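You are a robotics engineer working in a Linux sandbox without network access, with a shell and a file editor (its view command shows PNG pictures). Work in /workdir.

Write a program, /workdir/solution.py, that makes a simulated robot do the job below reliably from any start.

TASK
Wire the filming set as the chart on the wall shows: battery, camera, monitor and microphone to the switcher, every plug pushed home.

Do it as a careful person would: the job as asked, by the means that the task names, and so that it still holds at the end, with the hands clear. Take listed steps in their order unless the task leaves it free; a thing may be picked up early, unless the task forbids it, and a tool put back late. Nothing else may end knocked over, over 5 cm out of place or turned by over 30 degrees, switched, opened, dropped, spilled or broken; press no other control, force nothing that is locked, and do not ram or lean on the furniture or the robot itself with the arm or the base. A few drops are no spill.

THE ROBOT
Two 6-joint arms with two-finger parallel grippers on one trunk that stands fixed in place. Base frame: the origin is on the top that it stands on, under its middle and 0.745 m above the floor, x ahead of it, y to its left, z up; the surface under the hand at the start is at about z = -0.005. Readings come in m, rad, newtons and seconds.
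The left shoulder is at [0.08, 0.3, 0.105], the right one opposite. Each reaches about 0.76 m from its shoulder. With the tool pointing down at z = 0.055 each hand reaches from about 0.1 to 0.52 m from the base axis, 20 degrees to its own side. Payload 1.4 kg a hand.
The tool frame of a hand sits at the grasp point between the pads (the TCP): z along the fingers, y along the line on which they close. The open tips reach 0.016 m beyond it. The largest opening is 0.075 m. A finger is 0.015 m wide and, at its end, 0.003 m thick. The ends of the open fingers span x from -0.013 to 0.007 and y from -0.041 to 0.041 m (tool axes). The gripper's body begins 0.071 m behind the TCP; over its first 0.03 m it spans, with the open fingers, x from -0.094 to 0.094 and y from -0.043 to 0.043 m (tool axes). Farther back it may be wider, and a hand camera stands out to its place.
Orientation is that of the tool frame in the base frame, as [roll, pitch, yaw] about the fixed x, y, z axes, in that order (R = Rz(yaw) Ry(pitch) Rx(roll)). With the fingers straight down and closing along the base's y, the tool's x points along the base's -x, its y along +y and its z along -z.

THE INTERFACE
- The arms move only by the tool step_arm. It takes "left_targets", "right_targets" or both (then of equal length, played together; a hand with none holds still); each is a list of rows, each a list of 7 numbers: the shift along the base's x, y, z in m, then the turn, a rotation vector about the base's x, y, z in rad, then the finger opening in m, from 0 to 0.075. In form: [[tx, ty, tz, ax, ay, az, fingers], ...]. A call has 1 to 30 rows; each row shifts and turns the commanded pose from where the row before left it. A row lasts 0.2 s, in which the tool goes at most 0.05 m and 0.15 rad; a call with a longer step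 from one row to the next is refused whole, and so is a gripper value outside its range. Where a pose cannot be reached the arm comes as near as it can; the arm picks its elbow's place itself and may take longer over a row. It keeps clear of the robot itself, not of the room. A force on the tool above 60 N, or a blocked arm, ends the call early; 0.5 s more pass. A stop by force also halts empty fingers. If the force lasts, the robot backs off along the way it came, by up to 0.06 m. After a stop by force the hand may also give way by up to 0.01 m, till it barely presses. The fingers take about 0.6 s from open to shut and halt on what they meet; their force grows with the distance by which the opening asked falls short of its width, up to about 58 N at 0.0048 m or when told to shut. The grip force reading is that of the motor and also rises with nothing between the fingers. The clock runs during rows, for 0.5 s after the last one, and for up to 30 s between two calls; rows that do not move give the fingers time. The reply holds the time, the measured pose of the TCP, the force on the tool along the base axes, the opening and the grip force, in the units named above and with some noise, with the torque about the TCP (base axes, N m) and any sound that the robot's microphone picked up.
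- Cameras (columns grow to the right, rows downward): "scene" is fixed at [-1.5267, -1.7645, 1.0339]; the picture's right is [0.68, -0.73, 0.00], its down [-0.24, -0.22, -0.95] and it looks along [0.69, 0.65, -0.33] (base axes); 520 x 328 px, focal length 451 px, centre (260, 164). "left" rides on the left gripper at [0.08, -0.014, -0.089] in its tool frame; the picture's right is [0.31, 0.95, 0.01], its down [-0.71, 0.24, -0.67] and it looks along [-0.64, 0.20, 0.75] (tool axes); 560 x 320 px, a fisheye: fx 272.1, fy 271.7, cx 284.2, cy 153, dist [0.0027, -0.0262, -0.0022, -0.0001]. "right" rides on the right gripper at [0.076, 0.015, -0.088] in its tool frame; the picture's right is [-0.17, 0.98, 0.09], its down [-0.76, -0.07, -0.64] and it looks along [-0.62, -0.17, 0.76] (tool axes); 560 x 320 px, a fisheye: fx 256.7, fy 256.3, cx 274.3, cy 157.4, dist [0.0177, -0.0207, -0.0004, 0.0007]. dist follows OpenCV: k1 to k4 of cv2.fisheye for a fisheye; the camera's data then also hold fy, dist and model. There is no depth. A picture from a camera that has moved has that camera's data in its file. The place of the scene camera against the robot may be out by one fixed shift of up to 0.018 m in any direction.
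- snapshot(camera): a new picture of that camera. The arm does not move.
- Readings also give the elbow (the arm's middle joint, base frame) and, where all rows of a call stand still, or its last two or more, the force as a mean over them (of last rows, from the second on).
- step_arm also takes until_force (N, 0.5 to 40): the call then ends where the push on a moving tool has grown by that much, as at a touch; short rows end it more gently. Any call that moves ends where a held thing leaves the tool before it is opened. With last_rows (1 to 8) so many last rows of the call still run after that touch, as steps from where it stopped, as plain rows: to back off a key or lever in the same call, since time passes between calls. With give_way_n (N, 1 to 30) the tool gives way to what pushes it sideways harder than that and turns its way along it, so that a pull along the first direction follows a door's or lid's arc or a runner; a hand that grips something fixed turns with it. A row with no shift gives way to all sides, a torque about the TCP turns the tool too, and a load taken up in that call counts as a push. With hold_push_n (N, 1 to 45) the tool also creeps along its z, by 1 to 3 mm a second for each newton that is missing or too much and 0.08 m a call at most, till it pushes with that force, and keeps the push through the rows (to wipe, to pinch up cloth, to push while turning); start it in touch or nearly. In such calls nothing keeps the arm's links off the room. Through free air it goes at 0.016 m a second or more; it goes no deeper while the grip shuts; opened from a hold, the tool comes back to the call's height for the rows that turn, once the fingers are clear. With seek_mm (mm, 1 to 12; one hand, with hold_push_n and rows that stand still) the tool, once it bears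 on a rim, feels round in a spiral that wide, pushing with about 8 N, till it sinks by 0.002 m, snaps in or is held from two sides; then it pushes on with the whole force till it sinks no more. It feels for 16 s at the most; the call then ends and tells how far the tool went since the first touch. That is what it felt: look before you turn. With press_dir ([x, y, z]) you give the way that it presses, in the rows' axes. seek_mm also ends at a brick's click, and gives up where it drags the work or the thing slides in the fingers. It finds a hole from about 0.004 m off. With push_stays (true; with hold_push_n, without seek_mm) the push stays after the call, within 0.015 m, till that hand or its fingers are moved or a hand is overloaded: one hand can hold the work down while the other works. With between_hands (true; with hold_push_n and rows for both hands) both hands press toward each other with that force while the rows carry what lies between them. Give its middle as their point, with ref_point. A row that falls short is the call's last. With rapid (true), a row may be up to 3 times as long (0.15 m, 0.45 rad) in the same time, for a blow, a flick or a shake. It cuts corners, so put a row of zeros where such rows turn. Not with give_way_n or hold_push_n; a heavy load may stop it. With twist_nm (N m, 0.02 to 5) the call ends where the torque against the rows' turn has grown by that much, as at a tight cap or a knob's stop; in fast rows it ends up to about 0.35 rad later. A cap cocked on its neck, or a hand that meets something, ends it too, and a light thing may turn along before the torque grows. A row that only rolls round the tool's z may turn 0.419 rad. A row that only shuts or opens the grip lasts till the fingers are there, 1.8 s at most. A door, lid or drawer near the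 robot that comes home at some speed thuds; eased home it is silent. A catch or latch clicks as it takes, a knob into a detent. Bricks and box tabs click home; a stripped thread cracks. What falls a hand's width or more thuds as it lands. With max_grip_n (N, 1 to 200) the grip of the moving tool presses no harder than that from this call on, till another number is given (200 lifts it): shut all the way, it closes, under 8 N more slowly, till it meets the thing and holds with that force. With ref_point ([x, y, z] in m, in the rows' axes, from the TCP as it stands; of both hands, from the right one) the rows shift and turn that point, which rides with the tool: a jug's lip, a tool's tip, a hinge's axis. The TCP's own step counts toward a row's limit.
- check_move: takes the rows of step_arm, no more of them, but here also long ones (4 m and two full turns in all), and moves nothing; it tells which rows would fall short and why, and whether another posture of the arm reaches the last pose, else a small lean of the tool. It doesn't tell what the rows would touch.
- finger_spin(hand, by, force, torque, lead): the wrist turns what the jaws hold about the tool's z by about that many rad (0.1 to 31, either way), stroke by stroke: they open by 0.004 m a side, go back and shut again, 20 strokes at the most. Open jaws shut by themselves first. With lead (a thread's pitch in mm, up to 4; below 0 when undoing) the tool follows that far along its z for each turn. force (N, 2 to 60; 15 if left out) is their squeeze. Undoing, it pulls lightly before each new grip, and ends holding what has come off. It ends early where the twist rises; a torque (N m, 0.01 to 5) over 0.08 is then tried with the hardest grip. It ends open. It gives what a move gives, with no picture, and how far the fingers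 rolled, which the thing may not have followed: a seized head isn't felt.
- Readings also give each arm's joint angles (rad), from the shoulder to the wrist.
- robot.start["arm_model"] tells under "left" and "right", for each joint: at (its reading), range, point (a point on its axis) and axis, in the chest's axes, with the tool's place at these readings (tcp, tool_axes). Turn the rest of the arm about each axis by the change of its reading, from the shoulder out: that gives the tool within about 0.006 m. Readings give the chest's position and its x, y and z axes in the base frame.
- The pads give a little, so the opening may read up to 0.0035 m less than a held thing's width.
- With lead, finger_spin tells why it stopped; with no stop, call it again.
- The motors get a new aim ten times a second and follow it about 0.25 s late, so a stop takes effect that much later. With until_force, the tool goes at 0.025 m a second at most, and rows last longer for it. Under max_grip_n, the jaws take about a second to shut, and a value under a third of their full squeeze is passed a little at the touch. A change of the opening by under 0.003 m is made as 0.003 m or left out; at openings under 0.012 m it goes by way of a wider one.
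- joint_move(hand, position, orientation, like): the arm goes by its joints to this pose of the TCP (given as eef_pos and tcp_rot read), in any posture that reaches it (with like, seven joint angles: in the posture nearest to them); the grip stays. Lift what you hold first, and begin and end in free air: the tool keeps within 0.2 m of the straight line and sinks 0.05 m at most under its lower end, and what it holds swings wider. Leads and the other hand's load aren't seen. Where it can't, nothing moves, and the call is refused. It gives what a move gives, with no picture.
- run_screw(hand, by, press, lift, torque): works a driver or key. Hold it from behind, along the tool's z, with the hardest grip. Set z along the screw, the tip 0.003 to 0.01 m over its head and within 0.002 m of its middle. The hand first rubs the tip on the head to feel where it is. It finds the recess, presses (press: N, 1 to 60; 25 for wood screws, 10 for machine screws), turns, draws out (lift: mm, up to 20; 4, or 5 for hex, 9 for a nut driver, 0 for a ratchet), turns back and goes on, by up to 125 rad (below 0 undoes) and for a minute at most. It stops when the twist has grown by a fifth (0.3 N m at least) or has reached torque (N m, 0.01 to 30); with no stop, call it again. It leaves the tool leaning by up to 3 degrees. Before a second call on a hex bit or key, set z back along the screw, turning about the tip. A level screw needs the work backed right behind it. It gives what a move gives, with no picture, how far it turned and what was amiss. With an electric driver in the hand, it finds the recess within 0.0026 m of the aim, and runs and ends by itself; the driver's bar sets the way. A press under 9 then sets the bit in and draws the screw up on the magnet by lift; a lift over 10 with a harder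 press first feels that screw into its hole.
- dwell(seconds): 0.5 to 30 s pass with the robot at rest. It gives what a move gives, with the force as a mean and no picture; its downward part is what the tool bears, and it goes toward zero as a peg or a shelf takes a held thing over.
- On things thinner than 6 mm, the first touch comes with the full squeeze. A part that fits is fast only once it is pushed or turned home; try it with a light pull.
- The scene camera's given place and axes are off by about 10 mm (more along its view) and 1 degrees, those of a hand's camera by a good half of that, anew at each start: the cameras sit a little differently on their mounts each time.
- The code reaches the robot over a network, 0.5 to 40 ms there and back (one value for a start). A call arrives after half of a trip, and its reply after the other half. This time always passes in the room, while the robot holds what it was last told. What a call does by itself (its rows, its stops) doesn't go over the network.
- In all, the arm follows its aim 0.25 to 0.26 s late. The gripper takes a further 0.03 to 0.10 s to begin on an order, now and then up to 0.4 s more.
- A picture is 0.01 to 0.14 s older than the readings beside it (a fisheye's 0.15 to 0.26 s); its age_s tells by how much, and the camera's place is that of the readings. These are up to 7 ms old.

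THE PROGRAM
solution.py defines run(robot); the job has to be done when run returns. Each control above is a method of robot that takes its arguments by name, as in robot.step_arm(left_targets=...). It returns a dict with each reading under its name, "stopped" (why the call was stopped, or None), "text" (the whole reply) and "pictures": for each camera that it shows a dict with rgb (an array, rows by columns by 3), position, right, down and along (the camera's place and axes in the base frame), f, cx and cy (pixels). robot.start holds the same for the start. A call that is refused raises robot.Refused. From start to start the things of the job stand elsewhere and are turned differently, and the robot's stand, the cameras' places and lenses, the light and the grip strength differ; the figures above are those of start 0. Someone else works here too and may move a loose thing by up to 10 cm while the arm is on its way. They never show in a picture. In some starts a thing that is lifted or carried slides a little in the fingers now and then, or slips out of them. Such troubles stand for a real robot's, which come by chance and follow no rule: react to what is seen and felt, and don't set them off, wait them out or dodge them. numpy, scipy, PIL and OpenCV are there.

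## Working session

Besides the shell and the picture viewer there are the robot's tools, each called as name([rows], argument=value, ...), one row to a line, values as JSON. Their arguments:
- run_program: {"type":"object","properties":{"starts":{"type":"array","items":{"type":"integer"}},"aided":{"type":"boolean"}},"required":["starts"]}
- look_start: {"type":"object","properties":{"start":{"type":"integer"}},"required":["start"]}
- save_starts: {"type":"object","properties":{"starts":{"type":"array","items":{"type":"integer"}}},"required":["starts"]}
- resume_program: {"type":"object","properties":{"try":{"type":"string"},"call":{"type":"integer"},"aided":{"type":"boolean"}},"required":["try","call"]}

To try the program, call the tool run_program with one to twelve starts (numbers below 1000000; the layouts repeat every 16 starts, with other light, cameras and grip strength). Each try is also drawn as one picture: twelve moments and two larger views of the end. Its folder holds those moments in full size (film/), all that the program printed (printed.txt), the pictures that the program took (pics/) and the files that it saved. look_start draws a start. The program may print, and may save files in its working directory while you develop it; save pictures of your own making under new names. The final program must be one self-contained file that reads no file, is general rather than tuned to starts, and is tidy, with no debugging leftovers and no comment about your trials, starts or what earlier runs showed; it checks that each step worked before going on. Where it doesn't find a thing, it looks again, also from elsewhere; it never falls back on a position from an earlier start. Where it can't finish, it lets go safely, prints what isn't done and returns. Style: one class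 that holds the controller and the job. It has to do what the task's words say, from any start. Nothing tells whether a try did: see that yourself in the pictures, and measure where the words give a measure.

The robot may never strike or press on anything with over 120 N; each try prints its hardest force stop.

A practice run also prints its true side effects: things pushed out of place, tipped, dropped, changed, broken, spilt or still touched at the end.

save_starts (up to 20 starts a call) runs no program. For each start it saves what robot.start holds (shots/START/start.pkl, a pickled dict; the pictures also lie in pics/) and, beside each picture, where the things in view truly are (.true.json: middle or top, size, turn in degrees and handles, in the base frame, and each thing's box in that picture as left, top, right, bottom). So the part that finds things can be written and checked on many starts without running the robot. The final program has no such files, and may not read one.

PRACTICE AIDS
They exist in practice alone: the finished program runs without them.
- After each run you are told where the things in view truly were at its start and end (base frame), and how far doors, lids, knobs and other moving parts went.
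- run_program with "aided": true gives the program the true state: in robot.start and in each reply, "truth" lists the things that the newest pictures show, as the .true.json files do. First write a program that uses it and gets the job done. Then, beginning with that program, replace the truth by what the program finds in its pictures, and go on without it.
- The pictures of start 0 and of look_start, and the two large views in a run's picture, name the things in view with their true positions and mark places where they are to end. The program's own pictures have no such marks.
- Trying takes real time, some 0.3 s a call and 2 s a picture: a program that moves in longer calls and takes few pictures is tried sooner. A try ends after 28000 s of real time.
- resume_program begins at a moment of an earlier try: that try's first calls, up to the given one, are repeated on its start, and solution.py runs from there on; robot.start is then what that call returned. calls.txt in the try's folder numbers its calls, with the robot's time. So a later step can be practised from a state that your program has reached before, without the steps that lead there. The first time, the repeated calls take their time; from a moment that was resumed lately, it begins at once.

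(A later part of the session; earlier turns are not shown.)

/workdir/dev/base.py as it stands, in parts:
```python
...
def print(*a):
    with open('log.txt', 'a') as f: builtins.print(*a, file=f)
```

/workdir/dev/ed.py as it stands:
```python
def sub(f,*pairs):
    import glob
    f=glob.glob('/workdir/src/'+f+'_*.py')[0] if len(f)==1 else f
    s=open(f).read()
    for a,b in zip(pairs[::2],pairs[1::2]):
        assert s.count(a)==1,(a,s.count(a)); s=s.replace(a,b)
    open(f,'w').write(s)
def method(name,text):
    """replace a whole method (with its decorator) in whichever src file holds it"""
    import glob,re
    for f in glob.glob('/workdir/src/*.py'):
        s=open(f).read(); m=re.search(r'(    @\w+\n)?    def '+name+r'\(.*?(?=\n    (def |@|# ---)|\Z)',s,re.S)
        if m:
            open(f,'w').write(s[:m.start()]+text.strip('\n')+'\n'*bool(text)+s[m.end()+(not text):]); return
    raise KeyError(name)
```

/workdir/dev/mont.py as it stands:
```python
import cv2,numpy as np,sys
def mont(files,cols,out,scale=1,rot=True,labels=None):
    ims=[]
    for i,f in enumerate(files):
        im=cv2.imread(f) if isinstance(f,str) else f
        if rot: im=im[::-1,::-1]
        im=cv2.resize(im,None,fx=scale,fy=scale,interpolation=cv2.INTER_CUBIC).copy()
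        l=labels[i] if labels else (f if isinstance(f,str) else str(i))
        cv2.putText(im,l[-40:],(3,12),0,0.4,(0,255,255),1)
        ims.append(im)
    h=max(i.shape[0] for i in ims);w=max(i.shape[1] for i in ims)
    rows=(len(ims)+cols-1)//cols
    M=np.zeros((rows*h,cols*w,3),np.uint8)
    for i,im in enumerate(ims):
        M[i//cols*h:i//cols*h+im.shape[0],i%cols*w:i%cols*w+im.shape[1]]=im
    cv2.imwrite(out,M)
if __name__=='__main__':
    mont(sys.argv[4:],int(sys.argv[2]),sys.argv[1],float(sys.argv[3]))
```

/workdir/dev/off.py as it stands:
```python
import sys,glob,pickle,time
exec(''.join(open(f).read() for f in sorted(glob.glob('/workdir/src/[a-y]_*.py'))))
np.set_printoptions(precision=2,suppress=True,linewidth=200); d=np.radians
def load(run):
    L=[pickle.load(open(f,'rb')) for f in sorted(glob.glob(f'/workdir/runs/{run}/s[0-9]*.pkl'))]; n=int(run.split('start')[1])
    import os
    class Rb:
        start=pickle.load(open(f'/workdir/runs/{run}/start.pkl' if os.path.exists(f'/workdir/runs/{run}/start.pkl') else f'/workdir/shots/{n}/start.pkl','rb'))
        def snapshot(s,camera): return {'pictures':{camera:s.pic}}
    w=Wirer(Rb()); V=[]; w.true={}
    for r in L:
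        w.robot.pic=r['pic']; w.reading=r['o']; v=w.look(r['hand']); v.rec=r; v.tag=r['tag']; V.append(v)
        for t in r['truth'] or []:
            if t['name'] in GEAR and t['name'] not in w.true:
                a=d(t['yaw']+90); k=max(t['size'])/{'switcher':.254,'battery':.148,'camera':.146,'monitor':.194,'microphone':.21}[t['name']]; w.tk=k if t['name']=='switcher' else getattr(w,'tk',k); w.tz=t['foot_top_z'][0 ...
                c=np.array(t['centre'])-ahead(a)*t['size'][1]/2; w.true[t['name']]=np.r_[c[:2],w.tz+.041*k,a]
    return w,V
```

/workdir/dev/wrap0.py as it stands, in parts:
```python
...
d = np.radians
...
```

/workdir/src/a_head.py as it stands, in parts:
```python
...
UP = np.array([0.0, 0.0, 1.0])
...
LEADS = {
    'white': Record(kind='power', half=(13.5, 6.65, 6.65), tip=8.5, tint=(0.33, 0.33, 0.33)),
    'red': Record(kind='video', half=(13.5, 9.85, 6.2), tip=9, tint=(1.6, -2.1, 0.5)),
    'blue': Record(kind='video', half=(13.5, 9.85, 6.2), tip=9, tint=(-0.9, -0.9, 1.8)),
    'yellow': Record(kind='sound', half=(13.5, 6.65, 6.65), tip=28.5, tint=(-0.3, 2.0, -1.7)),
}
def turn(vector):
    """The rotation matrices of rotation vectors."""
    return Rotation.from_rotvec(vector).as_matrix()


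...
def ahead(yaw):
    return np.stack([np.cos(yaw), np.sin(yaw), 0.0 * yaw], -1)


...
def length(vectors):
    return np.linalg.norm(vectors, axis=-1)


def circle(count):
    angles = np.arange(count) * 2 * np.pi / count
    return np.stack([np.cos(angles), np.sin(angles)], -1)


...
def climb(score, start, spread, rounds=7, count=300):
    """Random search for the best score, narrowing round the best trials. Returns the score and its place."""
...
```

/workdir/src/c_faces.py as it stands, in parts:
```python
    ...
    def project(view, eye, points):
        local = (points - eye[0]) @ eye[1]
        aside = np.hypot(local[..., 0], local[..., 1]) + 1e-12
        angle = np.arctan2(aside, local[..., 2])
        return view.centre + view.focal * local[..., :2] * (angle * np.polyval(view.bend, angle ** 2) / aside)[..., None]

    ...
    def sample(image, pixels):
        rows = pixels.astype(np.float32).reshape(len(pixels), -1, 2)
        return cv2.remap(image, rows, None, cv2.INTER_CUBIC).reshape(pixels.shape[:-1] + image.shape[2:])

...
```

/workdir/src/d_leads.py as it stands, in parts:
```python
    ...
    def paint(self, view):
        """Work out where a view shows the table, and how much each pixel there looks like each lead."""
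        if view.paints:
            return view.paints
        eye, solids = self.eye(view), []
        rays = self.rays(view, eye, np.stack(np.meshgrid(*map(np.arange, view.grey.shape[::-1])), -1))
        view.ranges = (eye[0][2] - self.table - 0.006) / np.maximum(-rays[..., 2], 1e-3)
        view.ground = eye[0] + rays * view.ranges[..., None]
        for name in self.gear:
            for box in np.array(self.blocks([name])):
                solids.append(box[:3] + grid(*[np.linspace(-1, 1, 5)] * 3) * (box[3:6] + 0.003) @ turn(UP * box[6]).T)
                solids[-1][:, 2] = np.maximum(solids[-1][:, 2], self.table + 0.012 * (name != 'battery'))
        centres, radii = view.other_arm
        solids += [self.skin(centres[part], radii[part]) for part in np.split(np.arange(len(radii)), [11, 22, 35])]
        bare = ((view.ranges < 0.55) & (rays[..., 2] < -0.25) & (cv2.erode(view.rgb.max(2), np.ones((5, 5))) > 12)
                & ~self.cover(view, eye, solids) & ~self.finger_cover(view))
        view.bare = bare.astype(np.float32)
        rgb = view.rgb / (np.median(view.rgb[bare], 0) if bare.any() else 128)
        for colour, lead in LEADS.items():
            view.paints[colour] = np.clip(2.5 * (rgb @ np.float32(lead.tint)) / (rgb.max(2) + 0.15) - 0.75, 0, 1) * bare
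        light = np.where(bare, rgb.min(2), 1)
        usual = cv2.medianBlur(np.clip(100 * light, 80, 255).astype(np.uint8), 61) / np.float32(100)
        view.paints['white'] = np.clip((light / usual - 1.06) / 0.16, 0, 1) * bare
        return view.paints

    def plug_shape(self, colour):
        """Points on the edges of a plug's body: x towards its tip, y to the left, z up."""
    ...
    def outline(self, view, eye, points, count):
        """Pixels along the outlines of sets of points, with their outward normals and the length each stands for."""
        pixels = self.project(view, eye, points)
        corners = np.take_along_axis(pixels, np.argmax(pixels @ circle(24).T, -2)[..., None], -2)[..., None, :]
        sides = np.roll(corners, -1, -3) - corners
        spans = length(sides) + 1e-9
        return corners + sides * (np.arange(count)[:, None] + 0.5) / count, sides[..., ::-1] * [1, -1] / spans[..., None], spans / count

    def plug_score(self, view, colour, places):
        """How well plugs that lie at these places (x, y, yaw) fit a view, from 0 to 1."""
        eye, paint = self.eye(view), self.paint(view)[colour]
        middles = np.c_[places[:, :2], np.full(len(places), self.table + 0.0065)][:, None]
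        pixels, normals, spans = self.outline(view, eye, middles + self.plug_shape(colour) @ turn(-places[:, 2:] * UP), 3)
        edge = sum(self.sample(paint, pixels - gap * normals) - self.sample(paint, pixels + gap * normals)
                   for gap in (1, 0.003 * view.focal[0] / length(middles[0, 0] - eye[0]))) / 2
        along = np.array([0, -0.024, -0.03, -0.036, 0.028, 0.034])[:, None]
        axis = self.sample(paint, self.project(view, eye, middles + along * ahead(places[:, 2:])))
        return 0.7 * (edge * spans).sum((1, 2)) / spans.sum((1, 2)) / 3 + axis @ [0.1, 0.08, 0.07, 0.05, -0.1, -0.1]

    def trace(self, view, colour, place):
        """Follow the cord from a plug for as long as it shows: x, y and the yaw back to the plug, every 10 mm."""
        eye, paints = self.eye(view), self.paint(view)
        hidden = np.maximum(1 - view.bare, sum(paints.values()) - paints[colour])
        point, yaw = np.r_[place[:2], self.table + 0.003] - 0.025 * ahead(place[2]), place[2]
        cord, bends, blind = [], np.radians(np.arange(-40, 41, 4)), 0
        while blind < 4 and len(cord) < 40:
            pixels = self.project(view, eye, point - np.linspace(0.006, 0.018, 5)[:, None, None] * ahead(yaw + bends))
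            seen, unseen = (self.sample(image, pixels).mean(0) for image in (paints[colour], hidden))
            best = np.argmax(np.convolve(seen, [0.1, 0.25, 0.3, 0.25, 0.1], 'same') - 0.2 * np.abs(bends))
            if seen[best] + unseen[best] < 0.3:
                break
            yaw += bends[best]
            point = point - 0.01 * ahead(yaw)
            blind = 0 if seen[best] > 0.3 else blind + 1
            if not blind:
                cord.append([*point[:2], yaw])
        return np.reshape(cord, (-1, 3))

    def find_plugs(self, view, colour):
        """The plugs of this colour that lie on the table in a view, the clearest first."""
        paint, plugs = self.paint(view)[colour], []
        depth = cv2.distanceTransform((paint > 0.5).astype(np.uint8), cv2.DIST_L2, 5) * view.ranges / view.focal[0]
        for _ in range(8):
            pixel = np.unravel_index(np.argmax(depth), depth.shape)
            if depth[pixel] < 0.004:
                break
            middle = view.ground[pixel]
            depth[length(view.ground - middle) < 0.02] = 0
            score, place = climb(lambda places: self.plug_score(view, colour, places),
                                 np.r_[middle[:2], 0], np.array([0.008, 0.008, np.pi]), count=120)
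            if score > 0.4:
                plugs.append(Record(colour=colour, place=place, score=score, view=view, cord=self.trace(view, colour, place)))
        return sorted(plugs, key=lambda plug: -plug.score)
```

View /workdir/view/a.png

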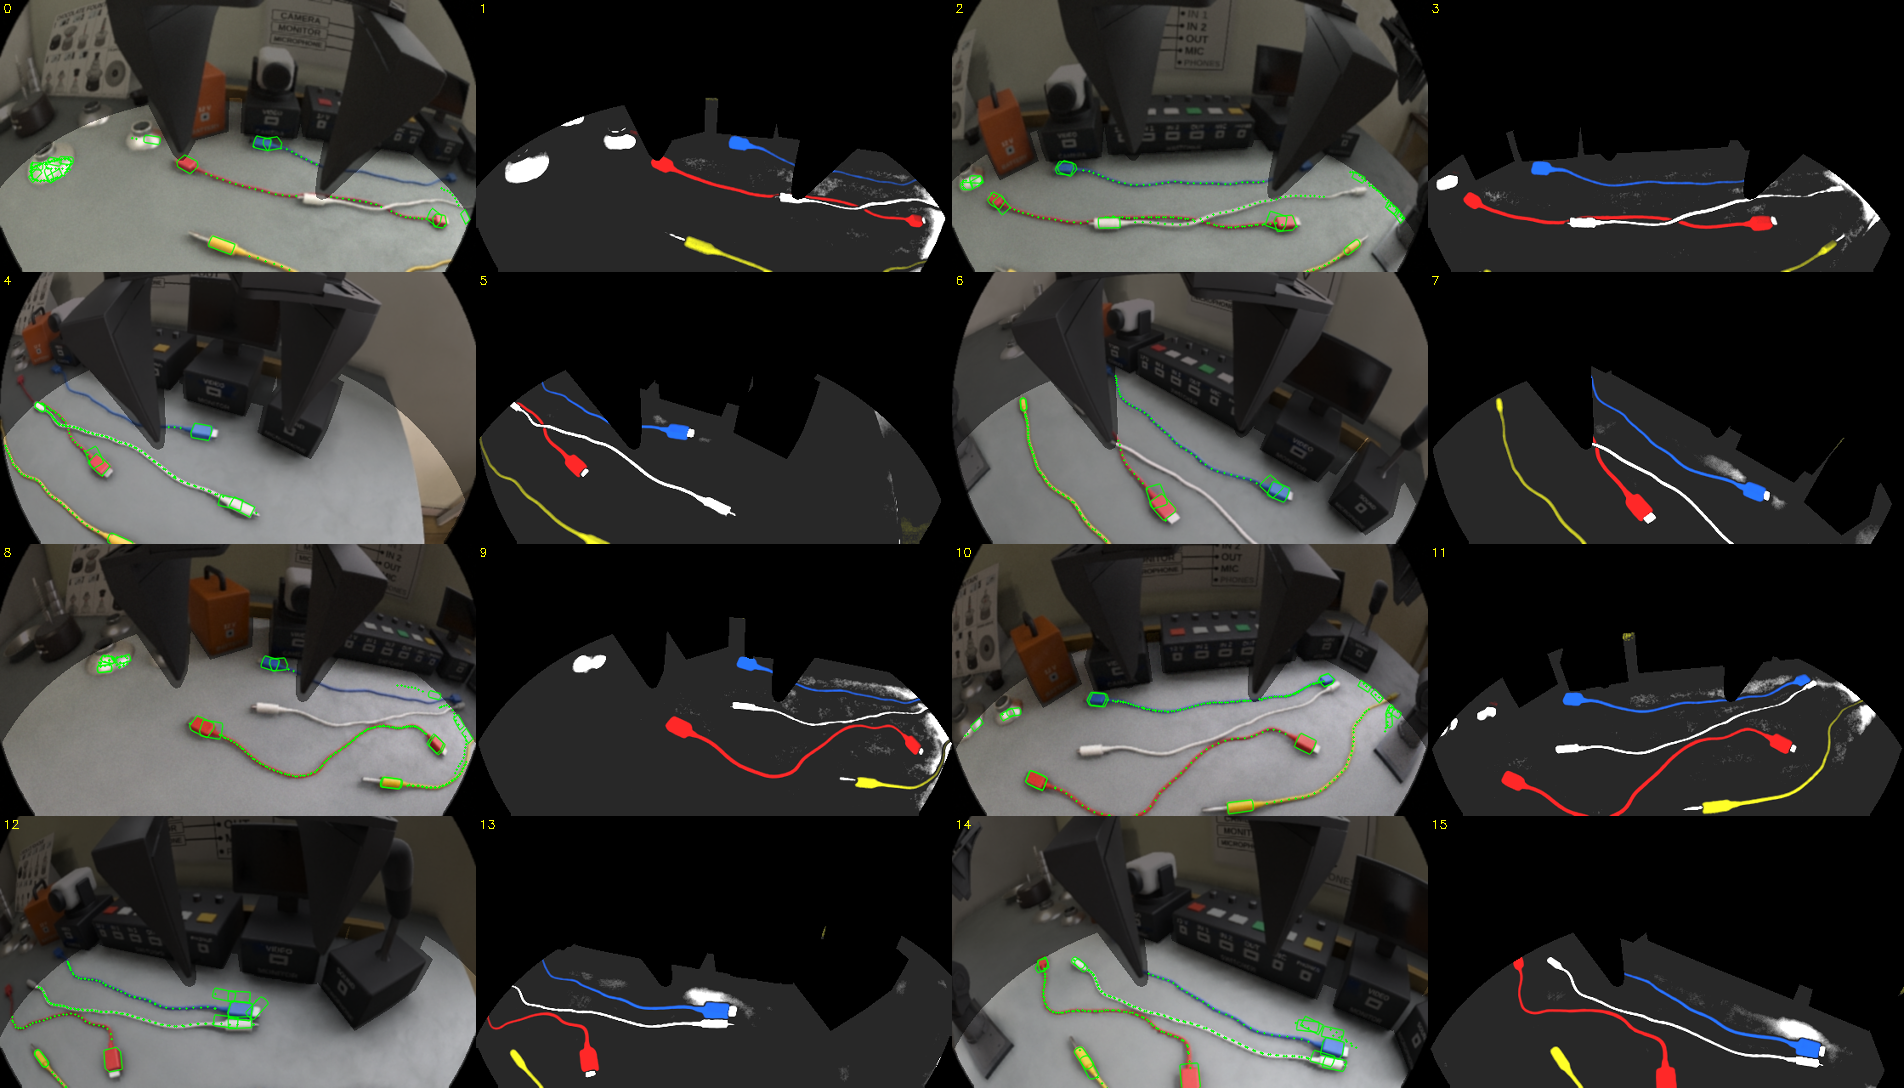

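```bash
cd /workdir/dev; python - <<'E'
from ed import *
sub('d',"""        light = np.where(bare, rgb.min(2), 1)
        usual = cv2.medianBlur(np.clip(100 * light, 80, 255).astype(np.uint8), 61) / np.float32(100)
        view.paints['white'] = np.clip((light / usual - 1.06) / 0.16, 0, 1) * bare
""","""        light = usual = rgb.min(2)
        filled = np.where(bare, np.maximum(light, 0.85), cv2.dilate(light * bare, np.ones((9, 9))))
        for size in (91, 61, 41, 27, 19):
            wide = cv2.morphologyEx(filled, cv2.MORPH_OPEN, np.ones((size, size)))
            usual = np.where(size > np.minimum(0.028 * view.focal[0] / view.ranges, 90), wide, usual)
        usual = np.maximum(1.06 * usual, cv2.medianBlur(np.uint8(np.where(bare, 100 * light.clip(0.85, 2.5), 100)), 61) / np.float32(100))
        step = np.maximum(cv2.dilate(light, np.ones((5, 5))) / usual - 1, 0.28)
        view.paints['white'] = np.clip(2 * (light / usual - 1) / step - 0.5, 0, 1) * bare
""")
method('plug_score','''
    def plug_score(self, view, colour, places):
        """How well the outlines of plugs that lie at these places (x, y, yaw) fit a view, from 0 to 1."""
        eye, paint = self.eye(view), self.paint(view)[colour]
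        middles = np.c_[places[:, :2], np.full(len(places), self.table + 0.0065)][:, None]
        pixels, normals, spans = self.outline(view, eye, middles + self.plug_shape(colour) @ turn(-places[:, 2:] * UP), 3)
        edge = sum(self.sample(paint, pixels - gap * normals) - self.sample(paint, pixels + gap * normals)
                   for gap in (1.2, 0.003 * view.focal[0] / length(middles[0, 0] - eye[0])))
        return (edge.mean(2) * spans[..., 0]).sum(1) / spans.sum((1, 2)) / 2
''')
method('trace','''
    def trace(self, view, colour, place):
        """Follow the cord from a plug for as long as it shows: x, y and the yaw back to the plug, every 10 mm."""
        eye, paints = self.eye(view), self.paint(view)
        hidden = np.maximum(1 - view.bare, sum(paints.values()) - paints[colour])
        point, yaw = np.r_[place[:2], self.table + 0.004] - 0.015 * ahead(place[2]), place[2]
        cord, bends, blind = [], np.radians(np.arange(-40, 41, 4)), 0
        while blind < 4 and len(cord) < 40:
            line = point - np.linspace(0.006, 0.018, 5)[:, None, None] * ahead(yaw + bends)
            flank = np.cross(line - eye[0], ahead(yaw + bends))
            flank *= 0.007 / length(flank)[..., None]
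            middle, *flanks = (self.sample(paints[colour], self.project(view, eye, line + side * flank)) for side in (0, 1, -1))
            seen = (middle - np.maximum(*flanks)).mean(0)
            best = np.argmax(np.convolve(seen, [0.1, 0.25, 0.3, 0.25, 0.1], 'same') - 0.2 * np.abs(bends))
            if seen[best] + self.sample(hidden, self.project(view, eye, line[:, best])).mean() < 0.3:
                break
            yaw += bends[best]
            point = point - 0.01 * ahead(yaw)
            blind = 0 if seen[best] > 0.45 else blind + 1
            if not blind:
                cord.append([*point[:2], yaw])
        return np.reshape(cord, (-1, 3))
''')
method('find_plugs','''
    def find_plugs(self, view, colour):
        """The plugs of this colour that lie on the table in a view, the clearest first."""
        paint, plugs = self.paint(view)[colour], []
        depth = cv2.distanceTransform((paint > 0.5).astype(np.uint8), cv2.DIST_L2, 5) * view.ranges / view.focal[0]
        for _ in range(14):
            pixel = np.unravel_index(np.argmax(depth), depth.shape)
            if depth[pixel] < 0.0035:
                break
            middle = view.ground[pixel]
            depth[length(view.ground - middle) < 0.02] = 0
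            score, place = climb(lambda places: self.plug_score(view, colour, places),
                                 np.r_[middle[:2], 0], np.array([0.008, 0.008, np.pi]), count=120)
            cord, place = max(((self.trace(view, colour, way), way) for way in (place, place + [0, 0, np.pi])),
                              key=lambda pair: len(pair[0]))
            if score > 0.5 and len(cord) >= 2:
                plugs.append(Record(colour=colour, place=place, score=score + 0.01 * min(len(cord), 15), view=view, cord=cord))
        return self.distinct(plugs)

    @staticmethod
    def distinct(plugs):
        kept = []
        for plug in sorted(plugs, key=lambda plug: -plug.score):
            if all(length(plug.place[:2] - other.place[:2]) > 0.025 for other in kept):
                kept.append(plug)
        return kept
''')
E
cat > t12.py <<'E'
from off import *
from mont import mont
COL=dict(red=(0,0,255),blue=(255,80,0),white=(255,255,255),yellow=(0,230,230))
def truth(w,v,col):
    out=[]
    for t in v.rec['truth']:
        if t['name']==col+' plug': a=d(t['yaw']+90); c=np.array(t['centre'])-ahead(a)*(t['size'][2]/2-.0275*w.scale); out.append(np.r_[c[:2],a])
    return out
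def draw(w,v,plugs):
    P=w.paint(v); im=(v.rgb[...,::-1]*(.6+.4*v.bare[...,None])).clip(0,255).astype(np.uint8).copy(); im2=sum(P[c][...,None]*COL[c] for c in P)+40*v.bare[...,None]
    for p in plugs:
        px,_,_=w.outline(v,w.eye(v),np.r_[p.place[:2],w.table+.0065]+w.plug_shape(p.colour)@turn(-p.place[2]*UP),1); cv2.polylines(im,[(px[:,0]*16).astype(np.int32)],True,(0,255,0),1,cv2.LINE_AA,4)
        for c in p.cord: cv2.circle(im,tuple(w.project(v,w.eye(v),np.r_[c[:2],w.table+.003]).round().astype(int)),1,(0,255,0),-1)
    return [im,im2.clip(0,255).astype(np.uint8)]
if __name__=='__main__':
  ims=[];G={c:[] for c in LEADS}
  for run in sys.argv[2:]:
    w,V=load(run); w.error,w.gear,w.table,w.scale,M=pickle.load(open(f'/tmp/cal_{run}.pkl','rb'))
    for i in eval(sys.argv[1]):
        v=[v for v in V if v.tag=='survey'][i]; s=''; A=[]
        for col in LEADS:
            T=truth(w,v,col); F=w.find_plugs(v,col); A+=F
            for p in F:
                e=min((p.place-t for t in T),key=lambda e:length(e[:2]),default=np.ones(3)); a=(np.degrees(e[2])+180)%360-180
                if length(e[:2])<.012 and abs(a)<20: G[col].append([p.score,e[:2]@ahead(p.place[2])[:2]*1e3,length(e[:2])*1e3,a])
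                else: s+=' %s X%.2f/%d'%(col[0],p.score,len(p.cord))
            for t in T:
                px=w.project(v,w.eye(v),np.r_[t[:2],w.table+.006]+np.linspace(-.04,.016,6)[:,None]*ahead(t[2]))
                if w.sample(cv2.erode(v.bare,np.ones((9,9))),px).min()>.9 and not any(length(p.place[:2]-t[:2])<.012 for p in F): s+=f' miss {col[0]}'
        if s: print(run,i,s,end='; '); ims+=draw(w,v,A)
  print()
  for c,g in G.items(): print(c,len(g),np.percentile(np.array(g)[:,0],[0,10,50]),np.mean(g,0),np.std(g,0))
  mont(ims[:16],4,'/workdir/view/a.png',.85)
E
OMP_NUM_THREADS=1 python t12.py "[1,2,4,6,7,9]" 016_start{0,9,4,5,7,13,14,15,1}
```

```text
016_start0 1  w X0.82/34; 016_start0 2  miss w; 016_start9 1  w X0.72/7 miss w; 016_start9 4  w X0.74/8 w X0.58/2 miss w miss w; 016_start9 6  miss w; 016_start9 7  miss w; 016_start9 9  w X0.57/3; 016_start5 1  w X0.58/2 miss r miss r b X0.69/14; 016_start5 4  miss w; 016_start5 7  miss w y X0.81/40; 016_start5 9  miss w r X0.80/39; 016_start7 1  w X0.67/3 w X0.64/2 miss w; 016_start7 2  miss w; 016_start7 4  w X0.92/7 w X0.82/10 miss w; 016_start7 6  miss w; 016_start7 7  miss w; 016_start7 9  w X0.83/32 w X0.56/2 w X0.54/3; 016_start13 1  w X0.70/2 y X0.70/4 miss y; 016_start13 4  miss w miss w; 016_start14 1  w X0.89/3 w X0.68/5 w X0.68/7; 016_start14 6  miss w b X0.61/10; 016_start14 7  miss w; 016_start14 9  miss w; 016_start15 1  w X0.85/4; 016_start1 1  w X0.92/2 miss w; 016_start1 4  w X0.68/2 w X0.56/2 miss y; 016_start1 6  miss w; 016_start1 9  w X0.58/3 w X0.52/2; 
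white 46 [0.61 0.66 0.79] [0.83 1.04 4.06 0.22] [0.14 3.76 2.08 2.98]
red 64 [0.77 0.89 1.  ] [ 0.98 -0.74  3.36  1.47] [0.07 3.54 2.2  2.62]
blue 73 [0.66 0.86 0.99] [ 0.98 -1.41  2.23  1.33] [0.09 1.65 1.25 4.14]
yellow 40 [0.61 0.82 0.94] [ 0.93  1.17  4.18 -0.02] [0.09 3.84 2.1  1.55]
```

View /workdir/view/a.png

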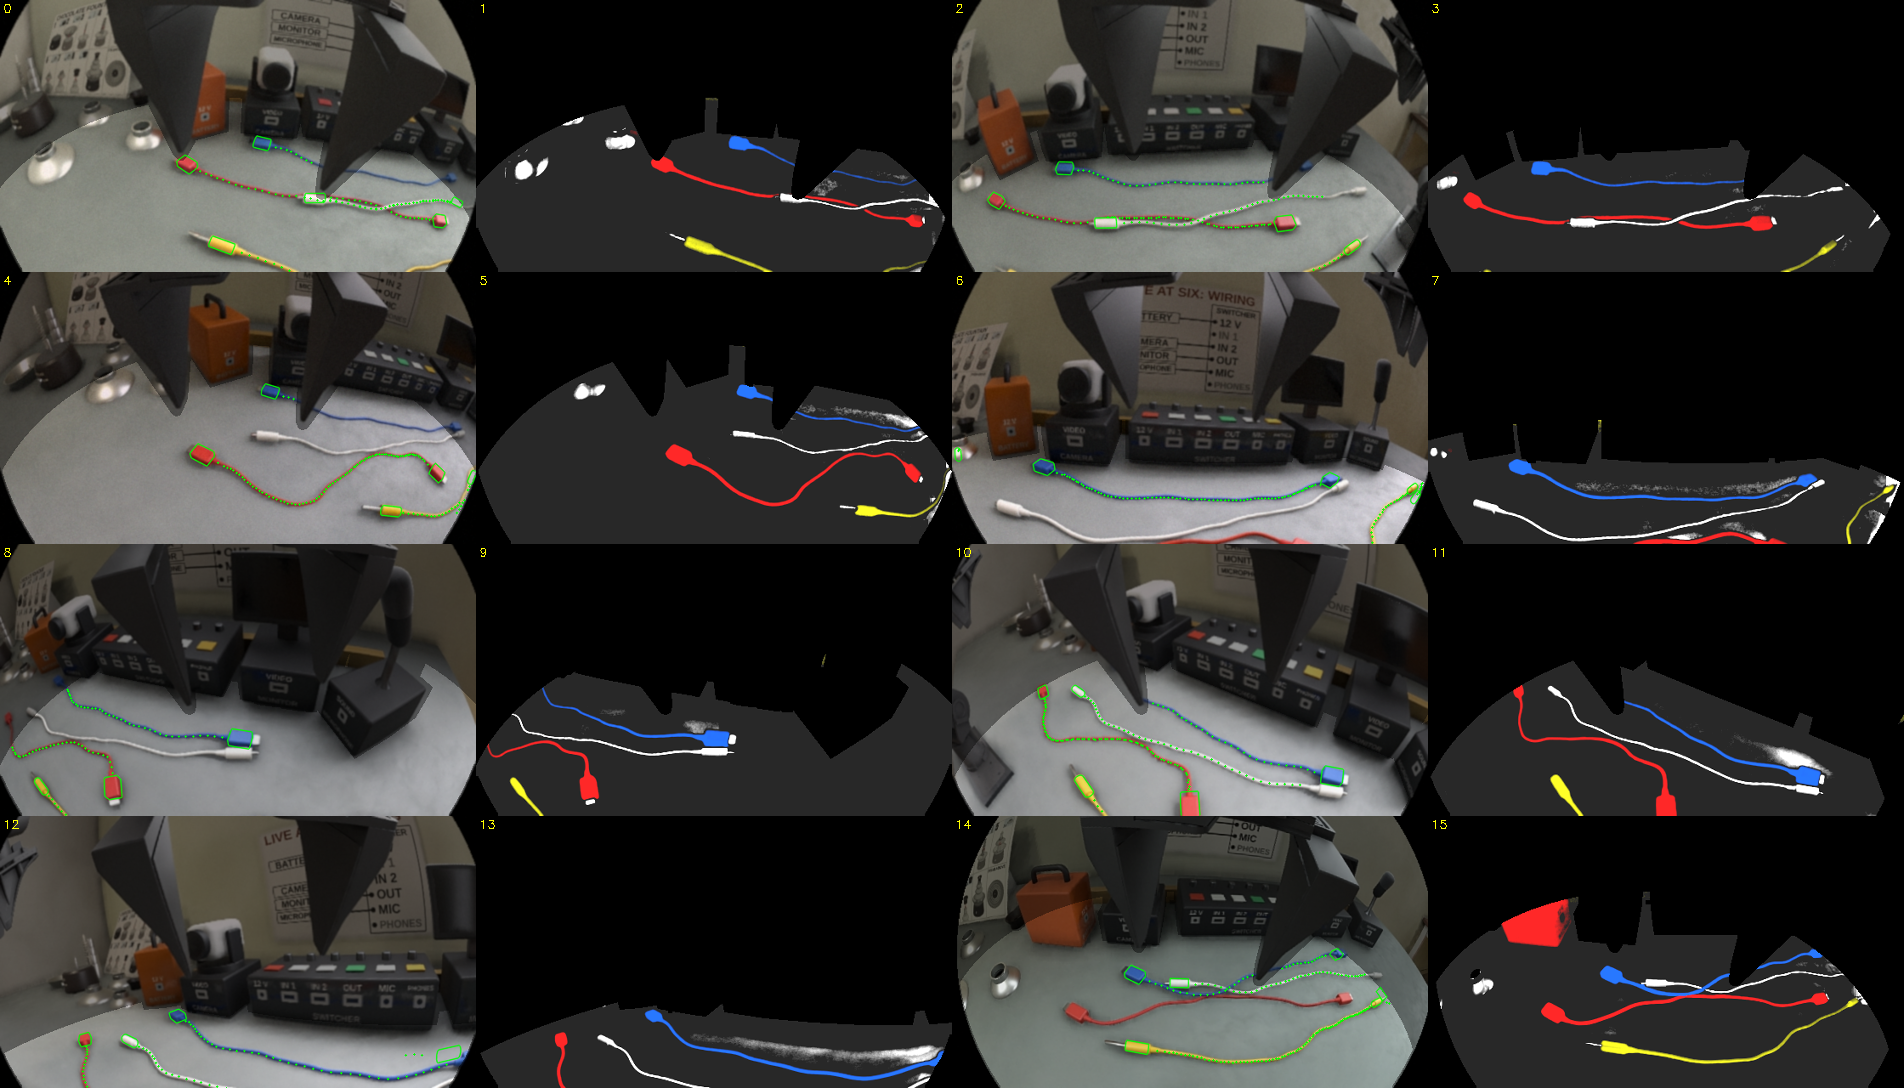

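```bash
cd /workdir/dev; python - <<'E'
from ed import *
sub('d',"""        for colour, lead in LEADS.items():
            view.paints[colour] = np.clip(2.5 * (rgb @ np.float32(lead.tint)) / (rgb.max(2) + 0.15) - 0.75, 0, 1) * bare
""","""        view.tones = {colour: rgb @ np.float32(lead.tint) for colour, lead in LEADS.items()}
        for colour, tone in view.tones.items():
            view.paints[colour] = np.clip(2.5 * tone / (rgb.max(2) + 0.15) - 0.75, 0, 1) * bare
        view.tones['white'] = 1.5 * rgb.min(2)
""","depth[pixel] < 0.0035","depth[pixel] < (0.003 if colour == 'white' else 0.004)","range(14)","range(25)","if score > 0.5 and len(cord) >= 2:","if score > 0.55 and len(cord) >= 2:")
method('plug_score','''
    def plug_score(self, view, colour, places):
        """How well the outlines of plugs that lie at these places (x, y, yaw) fit a view, from 0 to 1."""
        eye, paint, tone = self.eye(view), self.paint(view)[colour], view.tones[colour]
        middles = np.c_[places[:, :2], np.full(len(places), self.table + 0.0065)][:, None]
        pixels, normals, spans = self.outline(view, eye, middles + self.plug_shape(colour) @ turn(-places[:, 2:] * UP), 4)
        step = self.sample(tone, pixels - 1.2 * normals) - self.sample(tone, pixels + 1.2 * normals)
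        edge = np.average(np.mean(step / np.hypot(step, 0.2), 2), 1, spans[..., 0])
        inside = self.project(view, eye, middles + 0.003 * UP + np.array([[-0.009], [0], [0.009]]) * ahead(places[:, 2:]))
        return edge - 0.3 * (1 - self.sample(paint, inside).mean(1))
''')
E
OMP_NUM_THREADS=1 python t12.py "[1,2,4,6,7,9]" 016_start{0,9,4,5,7,13,14,15,1}
```

```text
016_start0 4  w X0.83/4; 016_start0 6  y X0.78/24; 016_start9 1  w X0.99/8 w X0.71/9; 016_start9 4  w X0.88/4 w X0.85/7 w X0.78/8; 016_start5 4  w X1.06/40 miss w; 016_start7 1  miss w; 016_start7 4  w X0.89/40 w X0.84/6 w X0.70/7; 016_start7 9  w X0.88/32 w X0.70/6; 016_start13 1  w X0.94/2 y X0.89/3 miss y; 016_start13 2  r X0.96/40; 016_start13 7  w X0.81/26; 016_start14 1  w X0.64/3 w X0.62/5; 016_start14 4  w X0.65/2; 016_start14 6  b X0.90/10; 016_start14 9  w X0.62/4; 016_start15 1  w X0.94/5 w X0.81/3 w X0.66/7; 016_start1 4  w X0.94/4 r X1.05/38 miss y; 
white 67 [0.9  0.97 1.05] [1.04 0.83 4.   0.82] [0.05 3.65 2.16 4.21]
red 66 [0.87 0.97 1.08] [ 1.06 -0.76  3.95  1.01] [0.05 4.18 2.4  5.83]
blue 75 [0.78 0.99 1.06] [ 1.05 -1.17  2.6   0.38] [0.06 2.29 1.5  5.21]
yellow 41 [0.86 0.96 1.04] [ 1.04  0.51  4.56 -0.36] [0.07 4.43 2.59 3.14]
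```

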